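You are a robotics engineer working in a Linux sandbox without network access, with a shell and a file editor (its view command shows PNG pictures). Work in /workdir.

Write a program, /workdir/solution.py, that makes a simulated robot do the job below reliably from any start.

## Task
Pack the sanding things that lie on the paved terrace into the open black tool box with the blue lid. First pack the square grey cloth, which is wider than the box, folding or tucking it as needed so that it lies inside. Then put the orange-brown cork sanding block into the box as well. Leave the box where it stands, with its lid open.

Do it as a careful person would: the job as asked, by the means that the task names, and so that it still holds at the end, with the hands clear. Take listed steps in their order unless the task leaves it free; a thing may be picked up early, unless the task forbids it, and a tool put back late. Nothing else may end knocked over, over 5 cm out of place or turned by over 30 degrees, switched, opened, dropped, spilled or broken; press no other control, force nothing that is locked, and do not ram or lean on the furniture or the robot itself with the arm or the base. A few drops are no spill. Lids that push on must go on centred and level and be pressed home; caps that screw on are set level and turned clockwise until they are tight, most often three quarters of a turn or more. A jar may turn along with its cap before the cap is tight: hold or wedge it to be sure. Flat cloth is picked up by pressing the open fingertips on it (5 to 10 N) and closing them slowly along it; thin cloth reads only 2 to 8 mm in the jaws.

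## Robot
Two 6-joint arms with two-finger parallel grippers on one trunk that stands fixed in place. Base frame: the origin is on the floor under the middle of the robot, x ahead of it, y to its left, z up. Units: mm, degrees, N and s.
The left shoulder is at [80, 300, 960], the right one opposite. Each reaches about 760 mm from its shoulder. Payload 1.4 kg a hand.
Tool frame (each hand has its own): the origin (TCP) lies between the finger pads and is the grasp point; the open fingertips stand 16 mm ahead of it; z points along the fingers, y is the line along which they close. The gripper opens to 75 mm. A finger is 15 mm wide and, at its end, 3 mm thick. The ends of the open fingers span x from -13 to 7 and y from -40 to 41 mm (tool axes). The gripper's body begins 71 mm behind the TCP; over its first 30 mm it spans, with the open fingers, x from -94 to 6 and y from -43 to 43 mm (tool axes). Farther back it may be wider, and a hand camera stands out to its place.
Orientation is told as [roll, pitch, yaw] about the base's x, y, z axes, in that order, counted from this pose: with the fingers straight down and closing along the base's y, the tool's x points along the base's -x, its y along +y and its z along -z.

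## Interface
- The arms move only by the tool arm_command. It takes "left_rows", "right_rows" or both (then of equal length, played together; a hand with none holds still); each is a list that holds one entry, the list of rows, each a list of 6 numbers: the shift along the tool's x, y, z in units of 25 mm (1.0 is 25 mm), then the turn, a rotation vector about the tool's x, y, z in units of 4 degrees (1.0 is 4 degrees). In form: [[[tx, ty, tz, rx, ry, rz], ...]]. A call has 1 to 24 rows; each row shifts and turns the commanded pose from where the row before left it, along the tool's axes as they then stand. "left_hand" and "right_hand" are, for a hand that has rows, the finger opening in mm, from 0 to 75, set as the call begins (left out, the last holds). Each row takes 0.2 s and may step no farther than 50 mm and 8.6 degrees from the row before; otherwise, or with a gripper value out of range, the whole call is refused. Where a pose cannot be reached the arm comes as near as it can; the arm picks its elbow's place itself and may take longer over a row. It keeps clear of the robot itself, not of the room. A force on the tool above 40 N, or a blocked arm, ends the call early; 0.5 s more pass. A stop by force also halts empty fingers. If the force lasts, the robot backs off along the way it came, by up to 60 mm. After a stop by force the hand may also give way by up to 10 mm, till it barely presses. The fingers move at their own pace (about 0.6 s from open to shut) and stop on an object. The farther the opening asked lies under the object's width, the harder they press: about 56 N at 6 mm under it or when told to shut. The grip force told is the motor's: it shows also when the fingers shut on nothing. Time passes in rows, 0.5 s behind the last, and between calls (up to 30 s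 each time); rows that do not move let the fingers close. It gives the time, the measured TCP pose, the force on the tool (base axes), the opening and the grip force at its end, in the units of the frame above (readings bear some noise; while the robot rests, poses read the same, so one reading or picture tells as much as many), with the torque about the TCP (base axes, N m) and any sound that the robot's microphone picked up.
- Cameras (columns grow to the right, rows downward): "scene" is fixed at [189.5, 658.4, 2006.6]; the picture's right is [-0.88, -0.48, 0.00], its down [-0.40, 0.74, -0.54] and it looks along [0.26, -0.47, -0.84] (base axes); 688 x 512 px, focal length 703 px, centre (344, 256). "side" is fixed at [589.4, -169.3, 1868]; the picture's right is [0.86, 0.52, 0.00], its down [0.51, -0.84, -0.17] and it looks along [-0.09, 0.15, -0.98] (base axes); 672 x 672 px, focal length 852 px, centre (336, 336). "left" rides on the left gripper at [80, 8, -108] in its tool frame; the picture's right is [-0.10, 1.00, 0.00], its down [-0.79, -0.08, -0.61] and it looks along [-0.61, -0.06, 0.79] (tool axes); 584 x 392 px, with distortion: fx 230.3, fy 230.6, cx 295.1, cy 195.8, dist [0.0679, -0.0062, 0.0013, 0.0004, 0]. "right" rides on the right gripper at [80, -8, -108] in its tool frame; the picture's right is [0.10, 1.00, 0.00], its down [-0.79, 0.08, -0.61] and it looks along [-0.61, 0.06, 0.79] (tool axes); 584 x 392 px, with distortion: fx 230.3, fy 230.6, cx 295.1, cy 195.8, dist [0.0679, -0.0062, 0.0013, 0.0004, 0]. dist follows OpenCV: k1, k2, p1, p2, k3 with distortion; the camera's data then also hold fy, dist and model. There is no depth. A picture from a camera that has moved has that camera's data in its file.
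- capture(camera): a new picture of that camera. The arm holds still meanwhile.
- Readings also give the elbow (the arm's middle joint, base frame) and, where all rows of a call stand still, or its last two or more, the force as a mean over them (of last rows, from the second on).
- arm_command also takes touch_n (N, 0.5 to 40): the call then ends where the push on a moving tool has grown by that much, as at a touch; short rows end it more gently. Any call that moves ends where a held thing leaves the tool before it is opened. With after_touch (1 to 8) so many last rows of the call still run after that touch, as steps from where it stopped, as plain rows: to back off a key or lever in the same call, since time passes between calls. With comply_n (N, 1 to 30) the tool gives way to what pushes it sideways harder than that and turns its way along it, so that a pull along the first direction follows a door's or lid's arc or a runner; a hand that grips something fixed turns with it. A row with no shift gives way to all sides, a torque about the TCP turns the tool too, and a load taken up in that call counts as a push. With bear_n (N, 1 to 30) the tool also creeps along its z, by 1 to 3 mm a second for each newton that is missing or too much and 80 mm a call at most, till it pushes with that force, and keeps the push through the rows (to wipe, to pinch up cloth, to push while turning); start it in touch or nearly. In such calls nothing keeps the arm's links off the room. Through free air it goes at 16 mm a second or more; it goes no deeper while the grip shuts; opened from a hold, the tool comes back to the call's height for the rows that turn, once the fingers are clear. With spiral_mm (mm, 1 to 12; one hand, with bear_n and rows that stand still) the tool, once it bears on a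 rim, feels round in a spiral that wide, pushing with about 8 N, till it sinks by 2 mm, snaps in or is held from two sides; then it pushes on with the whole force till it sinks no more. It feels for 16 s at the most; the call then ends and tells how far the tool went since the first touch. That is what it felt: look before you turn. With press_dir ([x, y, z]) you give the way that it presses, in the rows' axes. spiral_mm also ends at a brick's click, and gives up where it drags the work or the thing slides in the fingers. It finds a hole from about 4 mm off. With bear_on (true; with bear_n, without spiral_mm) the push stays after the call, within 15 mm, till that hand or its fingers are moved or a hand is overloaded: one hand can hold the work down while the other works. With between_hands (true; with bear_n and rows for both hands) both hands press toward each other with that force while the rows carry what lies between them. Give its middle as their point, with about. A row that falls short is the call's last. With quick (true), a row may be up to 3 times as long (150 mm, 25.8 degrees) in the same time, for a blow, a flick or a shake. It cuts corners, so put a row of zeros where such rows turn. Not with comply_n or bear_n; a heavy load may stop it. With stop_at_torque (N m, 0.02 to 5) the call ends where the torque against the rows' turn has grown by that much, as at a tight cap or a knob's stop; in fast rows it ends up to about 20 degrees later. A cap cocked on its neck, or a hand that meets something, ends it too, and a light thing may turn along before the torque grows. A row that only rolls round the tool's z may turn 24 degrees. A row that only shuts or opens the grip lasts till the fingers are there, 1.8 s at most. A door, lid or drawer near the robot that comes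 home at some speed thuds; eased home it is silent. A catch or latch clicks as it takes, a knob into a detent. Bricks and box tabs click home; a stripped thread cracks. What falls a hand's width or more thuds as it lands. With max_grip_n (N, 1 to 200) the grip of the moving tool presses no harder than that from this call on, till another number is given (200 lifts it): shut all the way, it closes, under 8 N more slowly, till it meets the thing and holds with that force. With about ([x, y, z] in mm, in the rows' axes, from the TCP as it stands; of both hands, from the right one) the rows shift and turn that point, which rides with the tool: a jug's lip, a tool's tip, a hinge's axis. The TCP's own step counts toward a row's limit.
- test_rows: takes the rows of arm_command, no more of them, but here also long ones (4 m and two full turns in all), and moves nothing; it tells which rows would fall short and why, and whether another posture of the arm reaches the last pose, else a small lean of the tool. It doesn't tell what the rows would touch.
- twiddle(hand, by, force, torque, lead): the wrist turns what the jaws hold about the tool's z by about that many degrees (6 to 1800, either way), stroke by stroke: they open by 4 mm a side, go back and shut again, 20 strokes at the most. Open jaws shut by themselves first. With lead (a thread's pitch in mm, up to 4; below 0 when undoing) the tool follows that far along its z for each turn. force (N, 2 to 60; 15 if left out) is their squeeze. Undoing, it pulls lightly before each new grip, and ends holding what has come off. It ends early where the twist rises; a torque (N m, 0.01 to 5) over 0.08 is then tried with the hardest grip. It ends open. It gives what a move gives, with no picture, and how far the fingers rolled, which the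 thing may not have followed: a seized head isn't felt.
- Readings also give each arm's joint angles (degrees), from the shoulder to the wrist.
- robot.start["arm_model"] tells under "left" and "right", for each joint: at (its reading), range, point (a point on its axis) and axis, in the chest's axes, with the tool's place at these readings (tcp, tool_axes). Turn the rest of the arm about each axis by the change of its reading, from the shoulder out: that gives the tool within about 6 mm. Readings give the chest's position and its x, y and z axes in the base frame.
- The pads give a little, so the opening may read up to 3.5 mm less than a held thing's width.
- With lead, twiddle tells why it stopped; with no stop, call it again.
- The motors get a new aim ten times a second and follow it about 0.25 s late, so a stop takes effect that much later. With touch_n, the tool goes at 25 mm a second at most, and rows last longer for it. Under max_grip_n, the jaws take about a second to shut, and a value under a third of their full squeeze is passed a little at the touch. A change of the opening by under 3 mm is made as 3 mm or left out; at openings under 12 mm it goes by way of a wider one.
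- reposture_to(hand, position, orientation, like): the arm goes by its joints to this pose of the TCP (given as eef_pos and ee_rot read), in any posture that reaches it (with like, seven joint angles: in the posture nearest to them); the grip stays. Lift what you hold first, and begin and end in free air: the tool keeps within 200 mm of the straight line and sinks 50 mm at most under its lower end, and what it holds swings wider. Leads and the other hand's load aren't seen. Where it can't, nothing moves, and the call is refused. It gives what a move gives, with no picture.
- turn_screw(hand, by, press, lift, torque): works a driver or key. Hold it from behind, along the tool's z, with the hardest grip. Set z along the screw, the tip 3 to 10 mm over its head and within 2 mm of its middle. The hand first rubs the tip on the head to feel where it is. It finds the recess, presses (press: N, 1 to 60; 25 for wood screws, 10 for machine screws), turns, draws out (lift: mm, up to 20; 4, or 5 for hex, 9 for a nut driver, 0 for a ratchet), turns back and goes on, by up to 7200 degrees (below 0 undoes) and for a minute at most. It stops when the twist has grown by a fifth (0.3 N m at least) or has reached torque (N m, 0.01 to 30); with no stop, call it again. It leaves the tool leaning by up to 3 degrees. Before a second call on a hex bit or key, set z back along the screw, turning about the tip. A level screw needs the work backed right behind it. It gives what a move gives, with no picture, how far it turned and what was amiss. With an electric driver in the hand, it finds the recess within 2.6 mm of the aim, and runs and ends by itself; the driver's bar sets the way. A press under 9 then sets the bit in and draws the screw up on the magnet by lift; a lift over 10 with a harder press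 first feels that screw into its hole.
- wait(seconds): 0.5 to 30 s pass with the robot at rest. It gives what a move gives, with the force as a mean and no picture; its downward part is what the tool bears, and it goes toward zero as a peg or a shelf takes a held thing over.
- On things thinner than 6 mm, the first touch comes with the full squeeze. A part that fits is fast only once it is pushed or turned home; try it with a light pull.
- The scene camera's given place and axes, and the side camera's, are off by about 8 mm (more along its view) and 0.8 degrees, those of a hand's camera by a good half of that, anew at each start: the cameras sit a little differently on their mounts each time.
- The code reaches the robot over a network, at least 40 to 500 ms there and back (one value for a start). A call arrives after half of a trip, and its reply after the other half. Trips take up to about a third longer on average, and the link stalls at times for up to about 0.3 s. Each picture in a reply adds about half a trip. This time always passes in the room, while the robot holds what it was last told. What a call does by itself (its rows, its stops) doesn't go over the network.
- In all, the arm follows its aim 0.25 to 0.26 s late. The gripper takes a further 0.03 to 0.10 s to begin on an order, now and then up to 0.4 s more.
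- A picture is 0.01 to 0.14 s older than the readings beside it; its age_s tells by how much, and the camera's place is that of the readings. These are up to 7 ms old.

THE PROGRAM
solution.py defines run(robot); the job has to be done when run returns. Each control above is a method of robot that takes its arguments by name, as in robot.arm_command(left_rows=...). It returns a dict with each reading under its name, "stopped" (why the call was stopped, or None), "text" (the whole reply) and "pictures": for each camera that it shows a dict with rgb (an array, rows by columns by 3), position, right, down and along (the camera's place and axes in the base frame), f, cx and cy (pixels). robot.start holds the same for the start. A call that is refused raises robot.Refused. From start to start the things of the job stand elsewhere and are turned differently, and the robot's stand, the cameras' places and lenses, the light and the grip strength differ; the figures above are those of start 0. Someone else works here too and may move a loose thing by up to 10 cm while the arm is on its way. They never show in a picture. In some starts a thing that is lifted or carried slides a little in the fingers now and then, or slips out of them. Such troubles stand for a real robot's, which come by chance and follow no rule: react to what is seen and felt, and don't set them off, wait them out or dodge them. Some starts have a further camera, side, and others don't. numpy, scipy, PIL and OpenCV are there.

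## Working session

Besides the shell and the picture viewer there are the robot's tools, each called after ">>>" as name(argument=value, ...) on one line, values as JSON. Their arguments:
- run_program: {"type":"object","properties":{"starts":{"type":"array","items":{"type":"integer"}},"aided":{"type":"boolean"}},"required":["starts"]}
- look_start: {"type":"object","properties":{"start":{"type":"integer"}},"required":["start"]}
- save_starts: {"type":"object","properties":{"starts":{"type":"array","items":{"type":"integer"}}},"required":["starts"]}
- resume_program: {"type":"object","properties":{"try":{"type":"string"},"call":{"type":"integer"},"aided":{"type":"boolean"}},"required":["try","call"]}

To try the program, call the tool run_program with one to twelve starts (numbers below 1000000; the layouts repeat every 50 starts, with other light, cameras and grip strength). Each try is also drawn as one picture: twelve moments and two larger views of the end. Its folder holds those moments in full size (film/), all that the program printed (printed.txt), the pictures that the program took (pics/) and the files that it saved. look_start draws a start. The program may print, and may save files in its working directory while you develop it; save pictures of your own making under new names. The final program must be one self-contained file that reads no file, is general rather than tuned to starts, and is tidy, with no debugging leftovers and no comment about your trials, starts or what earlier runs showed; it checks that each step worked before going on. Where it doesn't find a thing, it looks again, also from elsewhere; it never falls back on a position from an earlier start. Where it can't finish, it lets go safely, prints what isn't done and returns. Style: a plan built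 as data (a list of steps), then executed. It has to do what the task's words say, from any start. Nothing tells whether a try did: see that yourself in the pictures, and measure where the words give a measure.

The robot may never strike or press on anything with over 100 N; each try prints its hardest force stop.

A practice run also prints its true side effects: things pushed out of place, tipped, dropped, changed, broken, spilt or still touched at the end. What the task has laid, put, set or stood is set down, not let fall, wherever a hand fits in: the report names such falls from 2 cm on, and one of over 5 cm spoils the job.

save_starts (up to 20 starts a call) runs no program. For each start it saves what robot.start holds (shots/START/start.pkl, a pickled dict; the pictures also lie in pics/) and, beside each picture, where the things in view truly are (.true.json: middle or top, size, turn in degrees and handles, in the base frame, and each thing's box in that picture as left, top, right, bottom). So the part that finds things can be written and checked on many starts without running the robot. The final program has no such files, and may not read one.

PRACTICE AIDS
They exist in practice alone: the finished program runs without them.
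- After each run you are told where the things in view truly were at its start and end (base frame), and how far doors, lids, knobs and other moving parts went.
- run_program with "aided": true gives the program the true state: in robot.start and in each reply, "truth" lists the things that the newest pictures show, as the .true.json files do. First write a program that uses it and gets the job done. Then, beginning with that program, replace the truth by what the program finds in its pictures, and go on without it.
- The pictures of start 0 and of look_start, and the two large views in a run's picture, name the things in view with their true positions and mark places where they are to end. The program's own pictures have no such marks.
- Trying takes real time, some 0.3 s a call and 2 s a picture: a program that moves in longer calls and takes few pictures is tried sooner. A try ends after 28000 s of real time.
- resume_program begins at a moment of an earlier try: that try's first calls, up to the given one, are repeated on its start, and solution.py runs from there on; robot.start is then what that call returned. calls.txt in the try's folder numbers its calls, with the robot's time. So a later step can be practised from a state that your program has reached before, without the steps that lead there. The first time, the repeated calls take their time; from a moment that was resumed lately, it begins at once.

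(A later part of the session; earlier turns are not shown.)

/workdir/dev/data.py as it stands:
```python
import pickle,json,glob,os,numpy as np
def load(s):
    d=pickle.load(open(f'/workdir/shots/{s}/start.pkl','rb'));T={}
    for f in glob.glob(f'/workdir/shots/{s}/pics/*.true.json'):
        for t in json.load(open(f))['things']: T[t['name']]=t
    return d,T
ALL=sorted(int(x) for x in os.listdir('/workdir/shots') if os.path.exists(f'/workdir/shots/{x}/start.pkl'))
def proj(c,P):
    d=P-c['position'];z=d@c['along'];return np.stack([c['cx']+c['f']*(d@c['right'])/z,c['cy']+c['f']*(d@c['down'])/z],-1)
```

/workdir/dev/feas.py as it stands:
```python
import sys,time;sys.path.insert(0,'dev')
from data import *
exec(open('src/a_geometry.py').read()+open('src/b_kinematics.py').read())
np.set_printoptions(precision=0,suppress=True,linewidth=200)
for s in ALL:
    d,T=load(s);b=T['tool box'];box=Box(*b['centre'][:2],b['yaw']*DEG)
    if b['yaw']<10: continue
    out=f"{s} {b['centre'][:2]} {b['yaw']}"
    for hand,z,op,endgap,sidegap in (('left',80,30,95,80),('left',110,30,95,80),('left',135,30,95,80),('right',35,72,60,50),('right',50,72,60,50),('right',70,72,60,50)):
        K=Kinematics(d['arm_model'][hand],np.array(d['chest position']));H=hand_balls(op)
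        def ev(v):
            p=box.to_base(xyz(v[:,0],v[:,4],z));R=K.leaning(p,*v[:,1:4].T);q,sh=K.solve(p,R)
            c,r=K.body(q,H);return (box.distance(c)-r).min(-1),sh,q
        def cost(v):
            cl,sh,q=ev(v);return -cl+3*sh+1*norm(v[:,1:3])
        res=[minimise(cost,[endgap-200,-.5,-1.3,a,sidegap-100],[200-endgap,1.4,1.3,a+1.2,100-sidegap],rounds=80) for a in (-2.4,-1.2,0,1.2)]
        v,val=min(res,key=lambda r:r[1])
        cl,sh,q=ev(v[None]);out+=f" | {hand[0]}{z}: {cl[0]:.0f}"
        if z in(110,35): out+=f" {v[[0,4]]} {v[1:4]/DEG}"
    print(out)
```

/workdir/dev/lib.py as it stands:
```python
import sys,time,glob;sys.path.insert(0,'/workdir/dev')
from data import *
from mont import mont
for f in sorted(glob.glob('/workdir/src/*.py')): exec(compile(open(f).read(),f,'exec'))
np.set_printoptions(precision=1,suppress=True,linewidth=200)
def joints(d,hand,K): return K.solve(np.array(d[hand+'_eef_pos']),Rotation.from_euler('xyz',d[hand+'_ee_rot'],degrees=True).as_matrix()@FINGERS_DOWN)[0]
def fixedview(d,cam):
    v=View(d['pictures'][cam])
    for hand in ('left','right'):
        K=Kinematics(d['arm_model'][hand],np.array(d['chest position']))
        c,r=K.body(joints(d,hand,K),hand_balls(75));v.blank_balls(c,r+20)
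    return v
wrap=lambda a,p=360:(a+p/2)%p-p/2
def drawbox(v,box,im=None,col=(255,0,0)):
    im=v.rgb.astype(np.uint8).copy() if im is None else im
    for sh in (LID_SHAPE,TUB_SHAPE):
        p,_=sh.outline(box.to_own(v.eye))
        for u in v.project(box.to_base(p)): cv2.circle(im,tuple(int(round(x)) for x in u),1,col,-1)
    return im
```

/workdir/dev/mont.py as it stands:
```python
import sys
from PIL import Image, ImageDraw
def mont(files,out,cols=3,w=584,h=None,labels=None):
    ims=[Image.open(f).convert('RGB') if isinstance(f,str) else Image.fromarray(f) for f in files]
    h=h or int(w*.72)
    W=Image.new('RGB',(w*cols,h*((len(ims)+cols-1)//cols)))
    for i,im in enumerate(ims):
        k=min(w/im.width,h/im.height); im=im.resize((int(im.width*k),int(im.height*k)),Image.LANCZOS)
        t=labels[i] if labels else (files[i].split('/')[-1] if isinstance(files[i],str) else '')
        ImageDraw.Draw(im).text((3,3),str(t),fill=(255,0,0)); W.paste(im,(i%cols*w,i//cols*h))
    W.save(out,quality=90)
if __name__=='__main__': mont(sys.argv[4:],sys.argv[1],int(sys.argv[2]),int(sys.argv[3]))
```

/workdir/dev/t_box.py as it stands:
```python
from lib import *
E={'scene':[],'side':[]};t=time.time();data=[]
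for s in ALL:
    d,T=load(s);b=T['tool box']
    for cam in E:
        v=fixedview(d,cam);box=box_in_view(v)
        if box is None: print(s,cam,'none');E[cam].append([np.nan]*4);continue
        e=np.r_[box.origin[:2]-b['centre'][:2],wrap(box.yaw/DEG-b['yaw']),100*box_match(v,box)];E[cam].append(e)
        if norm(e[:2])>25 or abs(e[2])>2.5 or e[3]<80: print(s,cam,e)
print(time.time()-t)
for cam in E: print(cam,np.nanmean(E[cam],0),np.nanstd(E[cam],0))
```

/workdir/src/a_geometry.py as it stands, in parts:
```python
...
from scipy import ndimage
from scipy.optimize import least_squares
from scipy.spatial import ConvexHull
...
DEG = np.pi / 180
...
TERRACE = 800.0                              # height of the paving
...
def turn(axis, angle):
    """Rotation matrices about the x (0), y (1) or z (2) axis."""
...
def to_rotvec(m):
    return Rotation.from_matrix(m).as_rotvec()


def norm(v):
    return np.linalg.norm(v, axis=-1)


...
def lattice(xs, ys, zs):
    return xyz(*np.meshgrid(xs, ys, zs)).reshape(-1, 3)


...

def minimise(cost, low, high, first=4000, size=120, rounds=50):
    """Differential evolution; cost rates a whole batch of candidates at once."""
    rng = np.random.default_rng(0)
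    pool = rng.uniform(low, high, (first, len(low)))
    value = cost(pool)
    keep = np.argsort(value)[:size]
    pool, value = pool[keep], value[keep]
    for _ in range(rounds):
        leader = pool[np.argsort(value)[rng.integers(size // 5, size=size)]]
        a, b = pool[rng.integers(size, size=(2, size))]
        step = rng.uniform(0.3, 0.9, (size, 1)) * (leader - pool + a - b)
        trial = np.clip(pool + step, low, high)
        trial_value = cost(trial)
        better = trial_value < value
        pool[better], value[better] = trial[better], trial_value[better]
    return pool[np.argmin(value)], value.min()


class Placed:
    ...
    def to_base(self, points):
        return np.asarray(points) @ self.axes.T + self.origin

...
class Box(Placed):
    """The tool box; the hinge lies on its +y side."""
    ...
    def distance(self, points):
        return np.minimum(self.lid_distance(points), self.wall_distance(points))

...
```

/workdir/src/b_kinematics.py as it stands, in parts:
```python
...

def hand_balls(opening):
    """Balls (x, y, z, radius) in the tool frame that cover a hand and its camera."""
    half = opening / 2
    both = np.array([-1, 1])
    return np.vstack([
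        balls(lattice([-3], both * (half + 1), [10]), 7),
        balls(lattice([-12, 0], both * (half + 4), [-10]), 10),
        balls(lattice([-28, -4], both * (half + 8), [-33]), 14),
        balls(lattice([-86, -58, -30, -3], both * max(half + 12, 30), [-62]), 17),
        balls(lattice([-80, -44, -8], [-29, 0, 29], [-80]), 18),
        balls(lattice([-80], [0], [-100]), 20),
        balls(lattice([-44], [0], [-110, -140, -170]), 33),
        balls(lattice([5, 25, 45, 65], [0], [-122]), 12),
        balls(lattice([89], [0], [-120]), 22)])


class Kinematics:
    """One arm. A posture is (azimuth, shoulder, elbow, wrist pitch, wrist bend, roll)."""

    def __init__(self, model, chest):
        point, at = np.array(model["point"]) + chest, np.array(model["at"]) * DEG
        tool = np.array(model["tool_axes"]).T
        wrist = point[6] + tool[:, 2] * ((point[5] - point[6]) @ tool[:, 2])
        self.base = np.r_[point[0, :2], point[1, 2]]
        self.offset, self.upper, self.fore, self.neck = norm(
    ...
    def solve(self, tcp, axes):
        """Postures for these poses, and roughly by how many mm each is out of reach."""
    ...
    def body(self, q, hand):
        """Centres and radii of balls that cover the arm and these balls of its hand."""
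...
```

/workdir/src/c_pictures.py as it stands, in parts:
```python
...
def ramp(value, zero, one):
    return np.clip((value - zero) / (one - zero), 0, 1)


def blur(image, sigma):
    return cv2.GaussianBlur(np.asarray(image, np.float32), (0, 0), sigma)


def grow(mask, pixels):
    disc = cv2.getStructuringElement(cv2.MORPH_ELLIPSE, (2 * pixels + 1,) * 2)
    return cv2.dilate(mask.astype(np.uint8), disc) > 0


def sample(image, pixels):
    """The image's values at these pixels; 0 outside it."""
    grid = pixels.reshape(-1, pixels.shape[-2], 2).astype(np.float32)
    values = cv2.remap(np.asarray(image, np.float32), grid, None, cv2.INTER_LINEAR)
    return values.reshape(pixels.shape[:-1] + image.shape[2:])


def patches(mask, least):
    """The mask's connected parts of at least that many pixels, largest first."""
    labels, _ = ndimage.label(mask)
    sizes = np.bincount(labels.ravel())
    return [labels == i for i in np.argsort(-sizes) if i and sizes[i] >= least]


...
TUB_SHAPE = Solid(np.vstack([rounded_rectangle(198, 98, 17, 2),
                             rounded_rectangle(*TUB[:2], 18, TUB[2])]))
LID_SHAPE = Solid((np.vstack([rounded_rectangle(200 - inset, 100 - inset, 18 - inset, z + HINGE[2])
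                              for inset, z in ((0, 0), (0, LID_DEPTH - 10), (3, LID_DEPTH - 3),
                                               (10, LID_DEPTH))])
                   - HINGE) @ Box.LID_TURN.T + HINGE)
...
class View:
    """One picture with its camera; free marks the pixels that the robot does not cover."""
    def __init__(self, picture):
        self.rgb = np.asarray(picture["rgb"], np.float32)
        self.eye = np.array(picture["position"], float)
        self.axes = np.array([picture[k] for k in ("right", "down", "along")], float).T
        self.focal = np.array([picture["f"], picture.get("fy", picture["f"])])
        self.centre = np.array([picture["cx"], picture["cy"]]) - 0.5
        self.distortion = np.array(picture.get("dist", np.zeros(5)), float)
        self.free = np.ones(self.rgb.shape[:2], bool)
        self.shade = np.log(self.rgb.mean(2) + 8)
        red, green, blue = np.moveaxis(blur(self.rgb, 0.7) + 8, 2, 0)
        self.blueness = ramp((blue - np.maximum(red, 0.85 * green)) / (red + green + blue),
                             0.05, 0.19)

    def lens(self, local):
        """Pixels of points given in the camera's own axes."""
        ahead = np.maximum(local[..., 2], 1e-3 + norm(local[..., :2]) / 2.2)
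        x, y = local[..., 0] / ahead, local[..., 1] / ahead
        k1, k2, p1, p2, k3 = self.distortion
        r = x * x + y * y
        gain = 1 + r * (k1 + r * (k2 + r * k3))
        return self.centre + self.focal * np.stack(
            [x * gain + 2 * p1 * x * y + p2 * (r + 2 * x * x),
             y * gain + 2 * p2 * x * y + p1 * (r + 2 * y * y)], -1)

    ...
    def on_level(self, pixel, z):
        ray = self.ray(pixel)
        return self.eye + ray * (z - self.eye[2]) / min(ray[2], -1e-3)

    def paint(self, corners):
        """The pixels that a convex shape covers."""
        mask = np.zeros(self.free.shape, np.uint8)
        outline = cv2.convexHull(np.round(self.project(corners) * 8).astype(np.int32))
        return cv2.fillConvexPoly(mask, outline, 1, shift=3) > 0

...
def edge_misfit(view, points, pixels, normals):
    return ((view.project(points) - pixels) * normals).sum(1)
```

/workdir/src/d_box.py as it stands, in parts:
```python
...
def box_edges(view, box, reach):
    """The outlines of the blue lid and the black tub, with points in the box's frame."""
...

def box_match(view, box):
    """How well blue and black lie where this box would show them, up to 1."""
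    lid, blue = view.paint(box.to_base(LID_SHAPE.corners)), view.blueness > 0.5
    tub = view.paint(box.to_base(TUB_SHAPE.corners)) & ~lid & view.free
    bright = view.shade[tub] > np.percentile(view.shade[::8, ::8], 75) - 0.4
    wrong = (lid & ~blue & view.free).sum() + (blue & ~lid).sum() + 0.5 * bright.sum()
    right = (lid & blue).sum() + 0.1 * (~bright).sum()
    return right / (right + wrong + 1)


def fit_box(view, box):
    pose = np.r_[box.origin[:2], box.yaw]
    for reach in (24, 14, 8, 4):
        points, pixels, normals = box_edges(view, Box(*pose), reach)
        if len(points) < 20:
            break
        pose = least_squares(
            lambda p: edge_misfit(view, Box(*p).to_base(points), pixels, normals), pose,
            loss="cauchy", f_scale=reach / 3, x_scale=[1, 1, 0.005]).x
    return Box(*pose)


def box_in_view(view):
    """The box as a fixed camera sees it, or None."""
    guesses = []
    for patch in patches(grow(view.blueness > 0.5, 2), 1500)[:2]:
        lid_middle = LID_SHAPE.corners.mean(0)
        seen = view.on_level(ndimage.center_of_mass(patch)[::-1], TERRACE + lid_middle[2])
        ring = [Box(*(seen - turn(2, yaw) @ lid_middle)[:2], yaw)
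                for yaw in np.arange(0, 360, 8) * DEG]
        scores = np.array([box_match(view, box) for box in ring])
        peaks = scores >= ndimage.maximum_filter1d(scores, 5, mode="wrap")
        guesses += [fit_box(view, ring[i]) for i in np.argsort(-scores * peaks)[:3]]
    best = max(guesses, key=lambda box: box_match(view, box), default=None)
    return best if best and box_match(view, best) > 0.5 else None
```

View /workdir/pics/a.jpg

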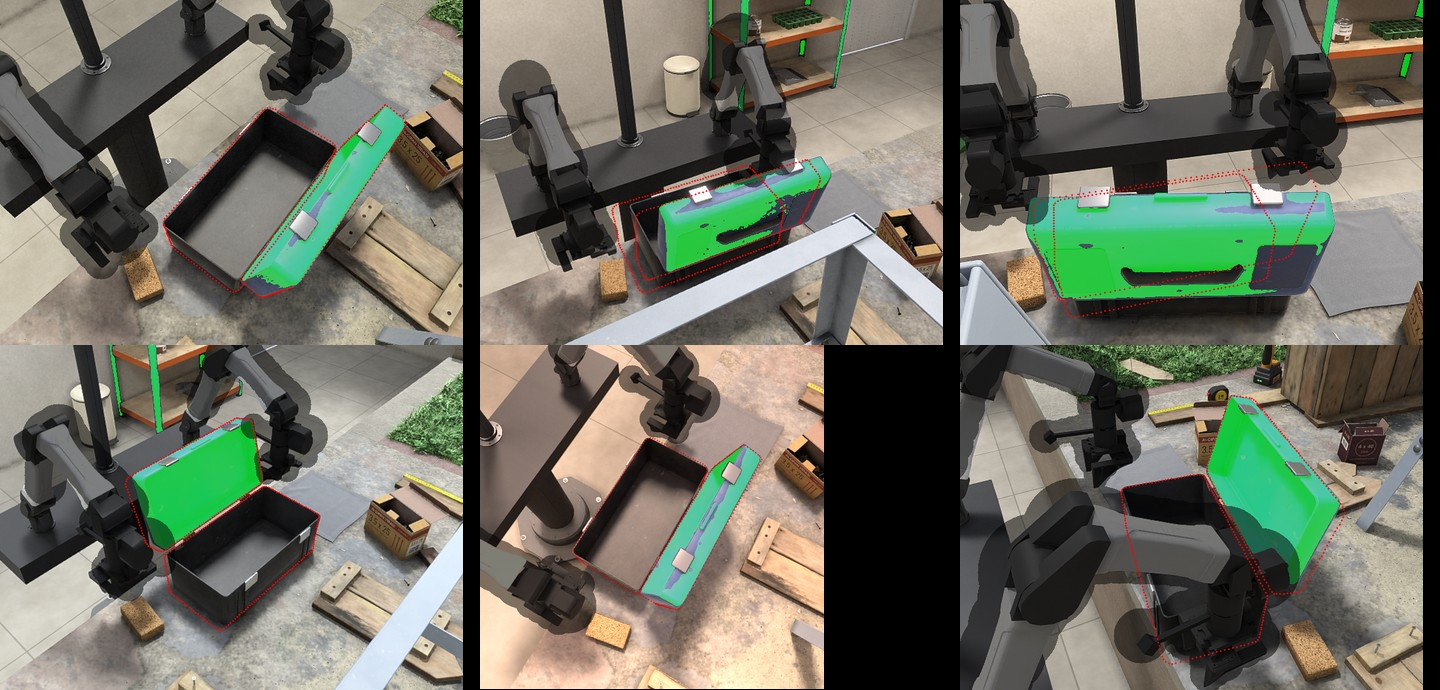

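```bash
cd /workdir; python3 - <<'E'
s=open('src/c_pictures.py').read()
i=s.index("        red, green, blue = np.moveaxis");j=s.index("    def lens(")
s=s[:i]+'''        red, green, blue = np.moveaxis(np.log(blur(self.rgb, 0.7) + 8), 2, 0)
        self.tint = np.dstack([red - blue, green - (red + blue) / 2])
        grey = norm(self.tint * [1, 3]) < 0.35
        black = grey & (self.shade < np.percentile(self.shade[grey], 25))
        self.tint -= np.median(self.tint[black], 0)
        self.blueness = ramp(-self.tint[..., 0], 0.15, 0.55)

'''+s[j:]
open('src/c_pictures.py','w').write(s)
s=open('src/b_kinematics.py').read()
i=s.index("def hand_balls");j=s.index("class Kinematics")
s=s[:i]+'''def hand_balls(opening, camera_y=0.0):
    """Balls (x, y, z, radius) in the tool frame that cover a hand and its camera."""
    half = opening / 2
    both = np.array([-1, 1])
    stalk = np.linspace(0.1, 0.85, 8)
    return np.vstack([
        balls(lattice([-8, 2], both * (half - 1), [11]), 6),
        balls(lattice([-16, 0], both * (half + 2), [-10]), 10),
        balls(lattice([-34, -3], both * (half + 6), [-33]), 14),
        balls(lattice([-88, -59, -30, -1], both * max(half + 11, 30), [-62]), 15),
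        balls(lattice([-81, -44, -7], [-30, 30], [-79]), 16),
        balls(lattice([-80], [0], [-98]), 19),
        balls(lattice([-44], [0], [-110, -140, -170]), 32),
        balls(xyz(104 * stalk - 15, camera_y * stalk, -122), 8),
        balls(lattice([89], [camera_y], [-120]), 19)])


def hand_pieces(opening):
    """Corners, in the tool frame, of the convex pieces that a hand's camera sees of it."""
    fingers = [np.vstack([lattice([-13, 7], side * (opening / 2 + np.array([0, 4])), [FINGERTIP]),
                          lattice([-70, 13], side * (opening / 2 + np.array([0, 25])), [-55, -72])])
               for side in (-1, 1)]
    return fingers + [lattice([-100, 13], [-45, 45], [-62, -125])]


'''+s[j:]
open('src/b_kinematics.py','w').write(s)
E
cat > src/g_arm.py <<'E'
# ---------------------------------------------------------------- moving an arm

class Trouble(Exception):
    """A step did not work out; it may be tried again."""


def between(a, b, count):
    """Even steps from a to b, without a, along a new last axis but one."""
    share = np.linspace(0, 1, count + 1)[1:, None]
    return np.asarray(a)[..., None, :] * (1 - share) + np.asarray(b)[..., None, :] * share


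class Arm:
    """Commands one arm, and keeps track of its commanded pose (the aim) and its readings."""

    def __init__(self, robot, name):
        self.robot, self.name, self.reading = robot, name, robot.start
        self.kin = Kinematics(robot.start["arm_model"][name],
                              np.array(robot.start["chest position"]))
        self.side = np.sign(self.kin.base[1])
        self.rest = np.array([75 * self.side, -8, 100, 58, 0, 0]) * DEG
        self.aim = self.pose()

    def pose(self):
        turned = Rotation.from_euler("xyz", self.reading[self.name + "_ee_rot"], degrees=True)
        return np.array(self.reading[self.name + "_eef_pos"]), turned.as_matrix() @ FINGERS_DOWN

    def posture(self):
        return self.kin.solve(*self.aim)[0]

    def width(self):
        return self.reading[self.name + "_gripper_width"]

    def balls(self, opening=OPEN):
        return hand_balls(opening, 8 * self.side)

    def play(self, poses, opening=None, **options):
        """Sends the poses as rows. Returns False where the robot stopped early."""
        if opening is not None:
            options[self.name + "_hand"] = float(opening)
        for first in range(0, len(poses), 24):
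            rows = []
            for tcp, axes in poses[first:first + 24]:
                rows.append(np.r_[(tcp - self.aim[0]) @ self.aim[1] / 25,
                                  to_rotvec(self.aim[1].T @ axes) / (4 * DEG)].tolist())
                self.aim = tcp, axes
            self.reading = self.robot.arm_command(**{self.name + "_rows": [rows]}, **options)
            if self.reading["stopped"] or "short" in self.reading["text"]:
                print(self.reading["text"].split("chest axes")[1])  #DBG
                self.aim = self.pose()
                return False
        return True

    def follow(self, postures, pace=1.0, **options):
        """Moves through these postures on straight lines of the joints."""
        knots = np.vstack([self.posture(), postures])
        fine = np.vstack([knots[:1], *between(knots[:-1], knots[1:], 200)])
        tcp, axes = self.kin.pose(fine)
        twist = norm(to_rotvec(np.swapaxes(axes[:-1], 1, 2) @ axes[1:]))
        rows = np.r_[0, np.cumsum(np.maximum(norm(np.diff(tcp, axis=0)) / 42, twist / (7 * DEG)))]
        count = int(rows[-1] / pace) + 1
        marks = np.r_[np.arange(count) + 0.5, count] / count * rows[-1]
        picks = np.minimum(np.searchsorted(rows, marks), len(fine) - 1)
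        return self.play([(tcp[i], axes[i]) for i in picks], **options)

    def look(self):
        view = View(self.robot.capture(camera=self.name)["pictures"][self.name])
        tcp, axes = self.pose()
        hand = [view.paint(tcp + piece @ axes.T) for piece in hand_pieces(self.width())]
        view.free = ~grow(np.any(hand, 0), 10)
        return view


E
cat > src/h_plan.py <<'E'
# ---------------------------------------------------------------- planning motions

CLUTTER_TOP = TERRACE + 115.0


def clearance(arm, box, q, hand):
    centres, radii = arm.kin.body(q, hand)
    return (box.distance(centres) - radii).min(-1)


def crowding(arm, box, q, hand, room=55.0):
    """A penalty for coming near the box, the things around it or the arm's own foot."""
    centres, radii = arm.kin.body(q, hand)
    gaps = [(box.distance(centres) - radii).min(-1) - room,
            (centres[..., 2] - radii).min(-1, where=radii < 36, initial=1e4) - CLUTTER_TOP - 25,
            norm(centres[..., -len(hand):, :2] - arm.kin.base[:2]).min(-1) - 150]
    return sum(np.minimum(gap, 0) ** 2 for gap in gaps)


def route(arm, start, goal, penalty):
    """Postures that lead to the goal with little penalty on the way."""
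    weights = np.array([450, 450, 350, 220, 160, 80])
    line = between(start, goal, 3)

    def cost(detours):
        vias = np.clip(line[:2] + detours.reshape(-1, 2, 6), arm.kin.low, arm.kin.high)
        ends = np.ones((len(vias), 1, 1))
        knots = np.concatenate([start * ends, vias, goal * ends], 1)
        lengths = norm(np.diff(knots, axis=1) * weights)
        rated = penalty(between(knots[:, :-1], knots[:, 1:], 10))
        return ((lengths * (1 + rated.mean(-1) / 100)).sum(1) + (lengths ** 2).sum(1) / 1000
                + rated.max((1, 2)) / 2)

    if penalty(between(start, goal, 40)).max() < 50:
        return line
    span = np.tile([0.6, 0.6, 0.7, 0.7, 0.7, 0.9], 2)
    detour, _ = minimise(cost, -span, span, first=400, size=50, rounds=45)
    return np.vstack([np.clip(line[:2] + detour.reshape(2, 6), arm.kin.low, arm.kin.high), goal])


E
cd dev; python3 t_box.py; cat > t.py <<'E'
from lib import *
class Rb: pass
for s in ALL:
    d,T=load(s);b=T['tool box'];box=Box(*b['centre'][:2],b['yaw']*DEG);r=Rb();r.start=d
    for h in ('left','right'):
        A=Arm(r,h);p,R=A.aim;q,sh=A.kin.solve(between(p,p+[0,0,80],8),R)
        c=clearance(A,box,q,A.balls());c0=clearance(A,box,A.posture(),A.balls())
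        if c.min()<25:
            t=time.time();w=route(A,q[-1],A.rest,lambda q:crowding(A,box,q,A.balls()));k=np.vstack([q[-1],w])
            print(s,h,round(c0),c,sh.max(),clearance(A,box,between(k[:-1],k[1:],30),A.balls()).min(-1),round(time.time()-t,1))
E
python3 t.py
```

```text
4 scene [-7.2  8.1  0.7 64.8]
5 scene [-14.7 -26.8  -0.5  89. ]
12 scene [ 36.6 -24.    9.2  63.7]
14 scene [10.8  0.6  0.2 77.3]
17 scene [  2.9 -13.3  -0.5  76.6]
21 side [-19.6  -6.   -0.1  73.6]
23 scene [14.1  8.2 -1.  75.9]
26 scene [ 17.8 -19.4   0.   80.1]
27 scene [-44.  -32.2  12.8  67.7]
28 side [ 1.   5.6 -0.2 67. ]
32 scene [ 1.6 -9.7 -0.6 67.3]
35 side [ 2.4  2.7  0.3 79.2]
36 scene [-0.8  2.8  0.1 66.4]
44 scene [ 8.1  2.2 -0.3 74.4]
47 scene [ -2.3 -43.2  -0.1  83.7]
48 side [ 0.7 -1.1 -0.4 68.3]
15.54642105102539
scene [-0.6 -2.9  0.3 87.2] [12.7 13.2  2.4  9.2]
side [-0.4 -0.1  0.2 88.9] [6.4 5.9 0.4 6.1]
1 left 20 [20.4 23.2 28.3 30.3 34.3 38.1 41.5 46.7] 0.0 [ 51.2 196.6 323.4] 0.0
3 left 18 [22.2 23.6 24.9 26.4 27.9 29.4 31.  32.7] 0.0 [ 39.1 240.8 269.9] 0.5
5 right 12 [12.1 15.8 21.9 24.7 29.3 32.5 36.5 42.3] 0.0 [ 46.7 190.5 298.9] 0.0
8 left -4 [ -3.8  -3.8  -3.8  -4.7  -7.2  -9.8 -12.4 -14.9] 0.0 [ -8.  256.9 278.7] 0.4
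9 left 1 [ 0.1 -0.3 -0.6 -0.8 -0.9 -0.7  1.   4.2] 0.0 [ 15.2 300.2 301.5] 0.4
11 right 5 [ 6.7 11.9 13.8 17.4 19.2 15.5 12.5 12.9] 92.48818375393968 [ 21.  229.1 238.6] 0.4
12 left 5 [ 4.9  4.9  5.   5.9  5.9 10.1 18.  27.1] 0.0 [ 34.2 232.9 275.8] 0.5
13 left 21 [21.1 21.1 21.1 21.1 21.1 21.1 21.1 21.2] 0.0 [ 31.1 218.4 232.7] 0.4
17 left 16 [23.4 27.1 32.7 39.5 47.3 55.  60.8 65.1] 0.0 [ 66.1 182.5 323.5] 0.0
18 right 15 [23.8 32.9 42.2 48.3 54.4 61.3 68.9 76. ] 0.0 [ 78.6 211.8 352. ] 0.0
19 left 9 [ 9.2 13.1 19.5 26.3 30.6 36.7 40.5 45.7] 0.0 [ 49.4 191.6 328.1] 0.0
20 left 13 [22.7 28.3 33.2 39.5 46.8 54.8 61.9 67.1] 0.0 [ 68.  182.2 322.8] 0.0
23 right 16 [23.8 32.6 41.8 51.3 57.1 63.7 70.9 78.7] 0.0 [ 80.2 173.7 300. ] 0.0
25 right 15 [23.7 32.6 41.9 51.4 61.  70.7 80.5 88.9] 0.0 [ 90.8 212.4 353.4] 0.0
30 left 7 [7.4 7.4 7.4 7.4 7.4 7.4 7.4 7.4] 0.0 [ 21.2 236.1 242.7] 0.4
33 left 4 [ 2.2  0.8 -0.5 -1.7 -2.7 -2.8 -1.1  2.3] 0.0 [ 14.3 322.7 322. ] 0.4
34 left 14 [13.1 12.6 12.3 12.1 12.  10.4  8.9  7.5] 0.0 [ 21.1 301.6 307.7] 0.4
37 right 22 [23.  23.9 25.  26.1 27.3 28.7 30.1 31.6] 0.0 [ 38.5 192.  209.7] 0.4
42 left 21 [18.7 16.2 13.7 11.2  9.8  9.9 11.4 14.3] 0.0 [ 23.5 291.1 349.8] 0.4
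44 left 15 [23.9 33.4 43.  52.8 62.4 69.  76.3 84. ] 0.0 [ 86.2 210.7 351.3] 0.0
47 left 16 [15.8 15.8 15.8 15.8 15.8 15.8 15.8 15.8] 0.0 [ 27.3 247.7 259.3] 0.4
49 left 8 [  9.    7.9   6.1   3.4  -0.5  -6.1 -12.1 -11.3] 93.52323189035842 [ -5.7 225.7 227.5] 0.4
```

```bash
cd /workdir/dev; sed -i 's/q,sh=A.kin.solve(between(p,p+\[0,0,80\],8),R)/q0=A.posture();q,sh=A.kin.solve(p+[0,0,75],turn(2,q0[0])@turn(1,-np.arange(0,30,3)*DEG)@turn(2,-q0[0])@R);q=between(q0,q[np.argmin(sh)]+[A.side*7*DEG,0,0,0,0,0],8)/; s/c.min()<25/c.min()<12/' t.py; python3 t.py; rm ../pics/a.jpg; cat > t.py <<'E'
from lib import *
ims=[]
for s,cam in ((4,'scene'),(12,'scene'),(27,'scene')):
    d,T=load(s);v=fixedview(d,cam);b=T['tool box'];box=Box(*b['centre'][:2],b['yaw']*DEG);f=fit_box(v,box)
    print(s,box_match(v,box),box_match(v,f),f.origin-box.origin)
    im=cv2.applyColorMap((ramp(-v.tint[...,0],-.2,.8)*255).astype(np.uint8),cv2.COLORMAP_TURBO)[...,::-1].copy()
    ims.append(drawbox(v,f,im,(255,255,255)))
mont(ims,'../pics/a.jpg',3,480)
E
python3 t.py
```

```text
8 left -4 [ 1.7  1.4  1.7  3.5  6.3  9.9 14.  18.3] 0.0 [ 28.7 223.8 277.9] 0.4
9 left 1 [ 5.5 10.5 15.7 21.  25.5 27.5 30.1 33.3] 0.0 [ 39.2 225.7 298.3] 0.4
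12 left 5 [ 9.8 14.7 19.8 25.7 24.2 19.7 19.2 23.1] 0.0 [ 29.9 230.3 276.1] 0.4
33 left 4 [ 6.8 10.5 14.6 19.1 23.7 28.7 34.7 41.6] 0.0 [ 44.8 162.3 267.3] 0.0
4 0.5693344053673975 0.6482827318704337 [-7.2  8.1  0. ]
12 0.5366816712917056 0.6334347619421894 [ 33.  -22.6   0. ]
27 0.7641126796729558 0.7891536282097187 [-3.9  0.7  0. ]
```

View /workdir/pics/a.jpg

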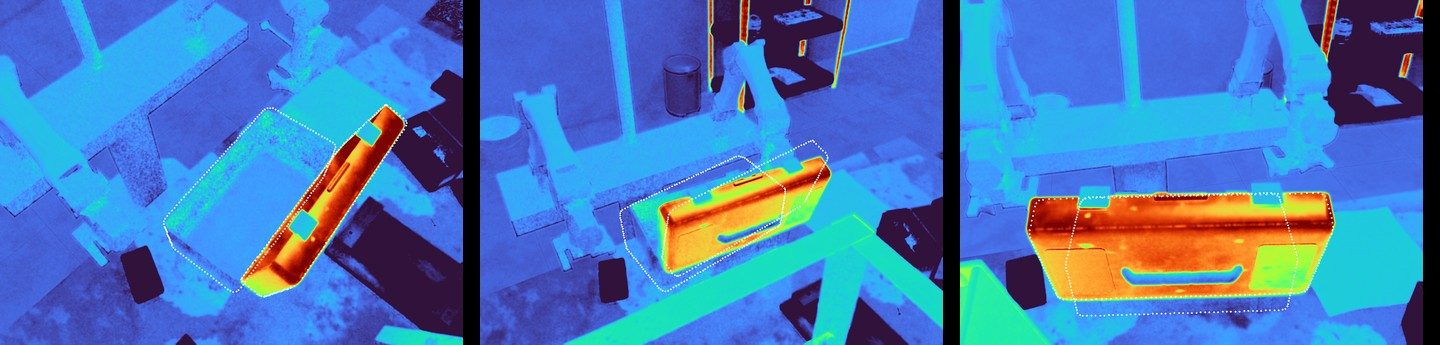

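```bash
cd /workdir; python3 - <<'E'
s=open('src/d_box.py').read()
i=s.index("def box_match");
s=s[:i]+'''def box_match(view, box):
    """How well blue and black lie where this box would show them, up to 1."""
    lid = view.paint(box.to_base(LID_SHAPE.corners))
    tub = view.paint(box.to_base(TUB_SHAPE.corners)) & ~lid & view.free
    wrong = ((lid & ~view.blue & view.free).sum() + (view.blue & ~lid).sum()
             + 0.5 * (tub & ~view.dark).sum())
    right = (lid & view.blue).sum() + 0.1 * (tub & view.dark).sum()
    return right / (right + wrong + 1)


def fit_box(view, box):
    """Shifts and turns a guessed box until it fits the picture: by areas, then by edges."""
    pose = np.r_[box.origin[:2], box.yaw]
    simplex = pose + np.vstack([np.zeros(3), np.diag([25, 25, 0.1])])
    pose = minimize(lambda p: -box_match(view, Box(*p)), pose, method="Nelder-Mead",
                    options={"initial_simplex": simplex, "maxfev": 70}).x
    for reach in (8, 4):
        points, pixels, normals = box_edges(view, Box(*pose), reach)
        if len(points) < 20:
            break
        pose = least_squares(
            lambda p: edge_misfit(view, Box(*p).to_base(points), pixels, normals), pose,
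            loss="cauchy", f_scale=reach / 3, x_scale=[1, 1, 0.005]).x
    return Box(*pose)


def box_in_view(view):
    """The box as this camera sees it, or None."""
    guesses = []
    for patch in patches(view.blue, 1500)[:2]:
        lid_middle = LID_SHAPE.corners.mean(0)
        seen = view.on_level(ndimage.center_of_mass(patch)[::-1], TERRACE + lid_middle[2])
        ring = [Box(*(seen - turn(2, yaw) @ lid_middle)[:2], yaw)
                for yaw in np.arange(0, 360, 8) * DEG]
        scores = np.array([box_match(view, box) for box in ring])
        peaks = scores >= ndimage.maximum_filter1d(scores, 5, mode="wrap")
        guesses += [fit_box(view, ring[i]) for i in np.argsort(-scores * peaks)[:3]]
    best = max(guesses, key=lambda box: box_match(view, box), default=None)
    return best if best and box_match(view, best) > 0.5 else None


'''
open('src/d_box.py','w').write(s)
s=open('src/c_pictures.py').read()
s=s.replace("        self.blueness = ramp(-self.tint[..., 0], 0.15, 0.55)\n","""        self.blueness = ramp(-self.tint[..., 0], 0.1, 0.55)
        self.blue = grow(~grow(self.blueness < 0.4, 6), 6)
        self.dark = self.shade < np.percentile(self.shade, 75) - 0.3
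""")
open('src/c_pictures.py','w').write(s)
E
sed -i 's/^from scipy.optimize import least_squares/from scipy.optimize import least_squares, minimize/; s/def minimise/def evolve/' src/a_geometry.py; sed -i 's/minimise(/evolve(/' src/h_plan.py dev/feas.py
(cd dev; python3 t_box.py)
cat src/*.py > solution.py; cat > dev/collect.py <<'E'
import pickle
def run(robot):
    T={t['name']:t for t in robot.start['truth']};b=T['tool box'];box=Box(*b['centre'][:2],b['yaw']*DEG)
    arms=[Arm(robot,h) for h in ('left','right')];rng=np.random.default_rng(1);out=[]
    for A in arms:
        p,R=A.aim;q0=A.posture();q,sh=A.kin.solve(p+[0,0,75],turn(2,q0[0])@turn(1,-np.arange(0,30,3)*DEG)@turn(2,-q0[0])@R)
        A.follow(q[np.argmin(sh)]+[A.side*7*DEG,0,0,0,0,0],.5)
        A.pen=lambda q,A=A:crowding(A,box,q,A.balls())
        print(A.follow(route(A,A.posture(),A.rest,A.pen)),A.reading[A.name+'_joint angles'])
    fixed={c:robot.capture(camera=c)['pictures'][c] for c in ('scene','side')};parked=arms[1].reading
    rim=box.to_base(np.vstack([lattice(np.linspace(-200,200,9),[-100,100],[123]),lattice([-200,200],[-50,0,50],[123])]))
    for A in arms:
        v=A.look();p,R=A.pose();eye=(v.eye-p)@R;ax=R.T@v.axes
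        q=rng.uniform(A.kin.low,A.kin.high,(60000,6));q[:,0]*=.5;p,R=A.kin.pose(q);E=p+R@eye
        vis=(sample(v.free,v.lens((rim-E[:30000,None])@(R@ax)[:30000]))>.9).mean(1)
        ok=np.nonzero((vis>.6)&(E[:30000,2]>1080)&(E[:30000,2]<1330)&(norm(E-box.origin)[:30000]<520))[0]
        q=q[ok];q=q[A.pen(q)<1][:10];q=q[np.argsort(q[:,5])];print(len(ok),len(q))
        for g in q:
            ok=A.follow(route(A,A.posture(),g,A.pen));A.play([A.aim])
            print(ok,(A.pose()[0]-A.aim[0]).round(1),((A.kin.solve(*A.pose())[0]-g)/DEG).round(1))
            out.append((A.name,A.reading,robot.capture(camera=A.name)['pictures'][A.name]))
        A.follow(route(A,A.posture(),A.rest,A.pen))
    pickle.dump((robot.start,parked,fixed,out),open('views.pkl','wb'))
E
cat dev/collect.py >> solution.py
```

```text
4 scene [-7.1  7.7  0.7 67.2]
5 scene [-14.6 -26.9  -0.5  88.2]
12 scene [50.5 -3.2 -0.6 74.1]
26 scene [ 17.2 -19.4   0.1  87.1]
28 side [ 1.   5.5 -0.2 72.8]
32 scene [ 1.6 -9.8 -0.7 75.3]
36 scene [-0.8  2.7  0.1 69.5]
47 scene [ -2.3 -43.2  -0.1  92.4]
48 side [ 0.7 -2.6 -0.4 79.3]
27.279067993164062
scene [ 0.5 -2.  -0.2 90.6] [12.1 12.2  0.8  6.6]
side [-0.4 -0.1  0.2 91.1] [6.4 6.  0.4 4.1]
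```

>>> run_program(starts=[28,47,12], aided=true)

```text
start 28: the program ran to its end; ended at 84 s after 72 calls; force stops 0; side effects: none; picture: runs/006_start28/film.png
truly, at the start (base frame, mm): rag middle [559.0, 389.0, 803.0], its own corners [[697.0, 524.0, 803.0], [433.0, 528.0, 804.0], [426.0, 261.0, 803.0], [690.0, 258.0, 804.0]], 100% lying open; tool box middle [570.0, 20.0, 861.0], turned -90.0 degrees; sanding block middle [515.0, -367.0, 815.0], turned -84.0 degrees; started screw middle [720.0, -353.0, 845.0], turned -90.0 degrees; brown screw box left flap middle [748.0, 414.0, 910.0], turned to 6.0 degrees (shut 0.0, open 110.0); short batten middle [763.0, -353.0, 827.0], turned 0.0 degrees; pointed picket middle [719.0, -516.0, 809.0], turned -90.0 degrees; started screw middle [808.0, -353.0, 845.0], turned -90.0 degrees; brown screw box middle [813.0, 392.0, 854.0], turned -18.0 degrees
truly, at the end (base frame, mm): rag middle [559.0, 389.0, 803.0], its own corners [[697.0, 524.0, 803.0], [433.0, 528.0, 804.0], [426.0, 261.0, 803.0], [690.0, 258.0, 804.0]], 100% lying open; tool box middle [570.0, 20.0, 861.0], turned -90.0 degrees; sanding block middle [515.0, -367.0, 815.0], turned -84.0 degrees
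truly, parts that move: brown screw box left flap turns from 0 (shut) to 110 (open) degrees: 6 at the start, 6 to 6 on the way, 6 at the end; tool box lid turns from 0 (shut) to 105 (open) degrees: 105 at the start, 105 to 105 on the way, 105 at the end; brown screw box lock tab turns from -89 (shut) to 110 (open) degrees: 22 at the start, 22 to 22 on the way, 22 at the end
True [-74.7, -7.8, 0.0, 99.8, 58.3, 90.5, 0.1]
True [-74.6, -7.8, 0.0, 100.1, 58.0, 90.1, 0.0]
70 10
True [ 1.  -1.  -0.6] [ 0.1  0.3 -0.4  0.3 -0.4  0.2]
True [ 0.3 -0.4  2.4] [ 0.1 -0.6  0.1 -0.6 -0.4 -0.1]
True [ 0.2 -1.   0.3] [-0.2  0.4 -0.5  0.4  0.2  0.2]
True [-0.7 -1.   2.3] [-0.3 -0.3 -0.  -0.   0.3 -0.2]
True [ 3.8 -0.8 -1.8] [ 0.2  0.9 -0.7 -0.1 -0.5 -0.5]
True [ 0.5 -1.1  0.2] [-0.8  0.1 -0.4  0.3  1.3  0.1]
True [-0.2 -1.1  0.8] [-0.4 -0.6  0.2 -0.3  0.7  0.4]
True [-3.2 -3.7  2.2] [-0.4 -0.7  0.6 -0.3 -0.5 -0.3]
True [ 0.3  0.  -0.1] [ 0.2  0.3 -0.2  0.1 -0.6 -0.3]
True [-0.3 -0.8  2.7] [-0.3 -0.6 -0.2  0.1  0.6 -0.4]
73 10
True [-0.4 -2.7  2.6] [-0.3 -0.6  0.1  0.5 -0.3  0.6]
True [0.4 2.9 0.3] [ 0.4  0.5 -0.3 -0.3  0.3 -0.2]
True [-1.8 -1.6 -0.5] [-0.2 -0.5  0.7 -0.2  0.4 -0.1]
True [ 0.9  1.5 -7.1] [-0.1  0.2  1.3 -0.9  0.3 -0.4]
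True [-1.6  1.7 -0.5] [ 0.2 -0.2  0.2 -0.   0.3 -0.3]
True [-2.   0.4 -4.3] [ 0.3 -0.1  0.8 -0.2 -0.3 -0.3]
True [-2.5  1.7  4.1] [ 0.4 -1.2  1.4 -0.9 -0.5 -0.2]
True [ 1.5  4.  -6.1] [ 0.4  0.9 -0.1 -0.1  0.3 -0.2]
True [ 1.5  1.8 -2.2] [-0.1  0.6 -0.3  0.1  0.3 -0.3]
True [-1.4  0.1 -0.8] [ 0.1 -0.6  1.  -0.7 -0.1 -0. ]

start 47: the program ran to its end; ended at 59 s after 39 calls; force stops 0; side effects: none; picture: runs/006_start47/film.png
truly, at the start (base frame, mm): rag middle [559.0, 389.0, 803.0], its own corners [[697.0, 524.0, 803.0], [433.0, 528.0, 804.0], [426.0, 261.0, 803.0], [690.0, 258.0, 804.0]], 100% lying open; tool box middle [558.0, 14.0, 861.0], turned 89.0 degrees; sanding block middle [490.0, -305.0, 815.0], turned -11.0 degrees; tool box lid middle [383.0, 16.0, 1017.0], turned to 105.0 degrees (shut 0.0, open 105.0); started screw middle [720.0, -353.0, 845.0], turned -90.0 degrees; brown screw box left flap middle [748.0, 414.0, 910.0], turned to 6.0 degrees (shut 0.0, open 110.0); short batten middle [763.0, -353.0, 827.0], turned 0.0 degrees; pointed picket middle [719.0, -516.0, 809.0], turned -90.0 degrees; brown screw box lock tab middle [803.0, 363.0, 912.0], turned to 22.0 degrees (shut -89.0, open 110.0); started screw middle [808.0, -353.0, 845.0], turned -90.0 degrees; brown screw box middle [813.0, 392.0, 854.0], turned -18.0 degrees; wood chip middle [827.0, 303.0, 801.0], turned -40.0 degrees
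truly, at the end (base frame, mm): rag middle [559.0, 389.0, 803.0], its own corners [[697.0, 524.0, 803.0], [433.0, 528.0, 804.0], [426.0, 261.0, 803.0], [690.0, 258.0, 804.0]], 100% lying open; tool box middle [558.0, 14.0, 861.0], turned 89.0 degrees; sanding block middle [490.0, -305.0, 815.0], turned -11.0 degrees
truly, parts that move: tool box lid turns from 0 (shut) to 105 (open) degrees: 105 at the start, 105 to 105 on the way, 105 at the end; brown screw box left flap turns from 0 (shut) to 110 (open) degrees: 6 at the start, 6 to 6 on the way, 6 at the end; brown screw box lock tab turns from -89 (shut) to 110 (open) degrees: 22 at the start, 22 to 22 on the way, 22 at the end; brown screw box right flap turns from 0 (shut) to 110 (open) degrees: 14 at the start, 14 to 14 on the way, 14 at the end; brown screw box lid turns from 0 (shut) to 170 (open) degrees: 177.2 at the start, 177.2 to 177.2 on the way, 177.2 at the end
True [-75.1, -8.0, 0.0, 100.6, 57.8, 90.0, -0.2]
True [-74.8, -7.9, 0.0, 100.6, 57.7, 90.2, 0.0]
65 4
True [-0.5  0.5  0.5] [-0.1 -0.1  0.  -0.   0.5  0.4]
True [-2.5 -1.7  5.9] [-0.4 -0.9  0.1  0.2  0.7 -0.4]
True [0.  1.5 1.5] [-0.  -0.2 -0.1  0.   0.6 -0.1]
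True [ 1.1  1.1 -2.4] [ 0.2  0.3  0.1 -0.1 -0.3 -0.2]
78 5
True [ 0.7 -0.5  1.9] [-0.  -0.4 -0.1 -0.2 -0.7 -0.1]
True [-0.4 -1.1  3.6] [-0.2 -0.4  0.  -0.1  0.4 -0.3]
True [ 2.4  1.3 -4.1] [-0.1  0.7 -0.1 -0.3  0.6 -0.1]
True [-0.5 -4.7 -1.2] [-0.4 -0.9  1.8 -1.  -0.2 -0.3]
True [ 3.1 -1.9 -2.3] [-0.2  0.9 -0.5 -0.4  0.1 -0.5]

start 12: the program ran to its end; ended at 126 s after 72 calls; force stops 0; side effects: none; picture: runs/006_start12/film.png
truly, at the start (base frame, mm): rag middle [509.0, 439.0, 803.0], its own corners [[647.0, 574.0, 803.0], [383.0, 578.0, 804.0], [376.0, 311.0, 803.0], [640.0, 308.0, 804.0]], 100% lying open; tool box middle [446.0, 45.0, 861.0], turned -93.0 degrees; sanding block middle [458.0, -251.0, 815.0], turned 164.0 degrees; short batten middle [713.0, -303.0, 827.0], turned 0.0 degrees; pointed picket middle [669.0, -466.0, 809.0], turned -90.0 degrees; tool box lid middle [620.0, 35.0, 1017.0], turned to 105.0 degrees (shut 0.0, open 105.0); brown screw box left flap middle [698.0, 464.0, 910.0], turned to 6.0 degrees (shut 0.0, open 110.0); pointed picket middle [758.0, -466.0, 809.0], turned -90.0 degrees; brown screw box lock tab middle [753.0, 413.0, 912.0], turned to 22.0 degrees (shut -89.0, open 110.0); brown screw box middle [763.0, 442.0, 854.0], turned -18.0 degrees
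truly, at the end (base frame, mm): rag middle [509.0, 439.0, 803.0], its own corners [[647.0, 574.0, 803.0], [383.0, 578.0, 804.0], [376.0, 311.0, 803.0], [640.0, 308.0, 804.0]], 100% lying open; tool box middle [446.0, 45.0, 861.0], turned -93.0 degrees; sanding block middle [458.0, -251.0, 815.0], turned 164.0 degrees
truly, parts that move: tool box lid turns from 0 (shut) to 105 (open) degrees: 105 at the start, 105 to 105 on the way, 105 at the end; brown screw box left flap turns from 0 (shut) to 110 (open) degrees: 6 at the start, 6 to 6 on the way, 6 at the end; brown screw box lock tab turns from -89 (shut) to 110 (open) degrees: 22 at the start, 22 to 22 on the way, 22 at the end
True [-74.8, -7.2, 0.0, 99.2, 58.6, 89.5, 0.3]
True [-74.9, -8.0, 0.0, 100.3, 58.0, 90.1, -0.2]
73 10
True [ 1.9  3.9 -3.3] [ 0.4  0.8 -0.3  0.4  0.6 -0.2]
True [ 0.9 -0.7 -0.4] [ 0.1  0.4 -0.6  0.7 -0.3  0.3]
True [ 1.1 -2.4  1.1] [-0.  -0.2 -0.2 -0.6 -0.4 -0.2]
True [ 1.2 -1.9 -2.6] [-0.7  0.4  0.3 -0.4  0.7  0.4]
True [-2.   0.5  1.2] [-0.3 -0.5 -0.1  0.4  0.8 -0.3]
True [ 0.9 -2.4 -6.3] [-0.2  0.6  0.7 -0.8 -0.1 -0.3]
True [ 1.8 -0.3 -0.4] [-0.3  0.1 -0.3  0.1  0.8  0.2]
True [-1.2  0.6  0.6] [ 0.1 -0.4  0.3 -0.2 -0.3 -0.2]
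True [-1.8 -2.9 -0.6] [-0.4 -0.5  0.3 -0.4  0.8  0.3]
True [ 0.2 -1.1  1.9] [ 0.3  0.4 -0.8  0.3 -0.5 -0.3]
91 10
True [-0.3 -0.1  2.6] [ 0.2 -0.8  0.1 -0.1 -0.7 -0.1]
True [-0.1 -0.5 -1.3] [-0.1 -0.5  1.  -0.7  0.1 -0.3]
True [ 1.   1.  -1.7] [ 0.3  0.4 -0.3  0.3 -0.7 -0.3]
True [-1.2 -0.8  1.1] [-0.2 -1.   1.2 -0.8  0.4 -0.3]
True [ 1.2 -0.6 -1.6] [ 0.   0.4 -0.1  0.2 -0.5 -0.2]
True [-0.4 -0.5 -0.5] [-0.   0.2 -0.4  0.6 -0.2 -0.1]
True [-1.1 -0.4 -3.4] [-0.2 -0.2  0.5 -0.3  0.6 -0.5]
True [-4.6 -0.9 -2.8] [ 0.3 -0.6  0.7  0.5 -0.4 -0.3]
True [ 1.3  0.4 -1.5] [ 0.1  0.6 -0.6  0.8 -0.2 -0.2]
True [ 1.2  0.8 -7.4] [-0.1  0.4  0.9 -0.6  0.1 -0.4]
```

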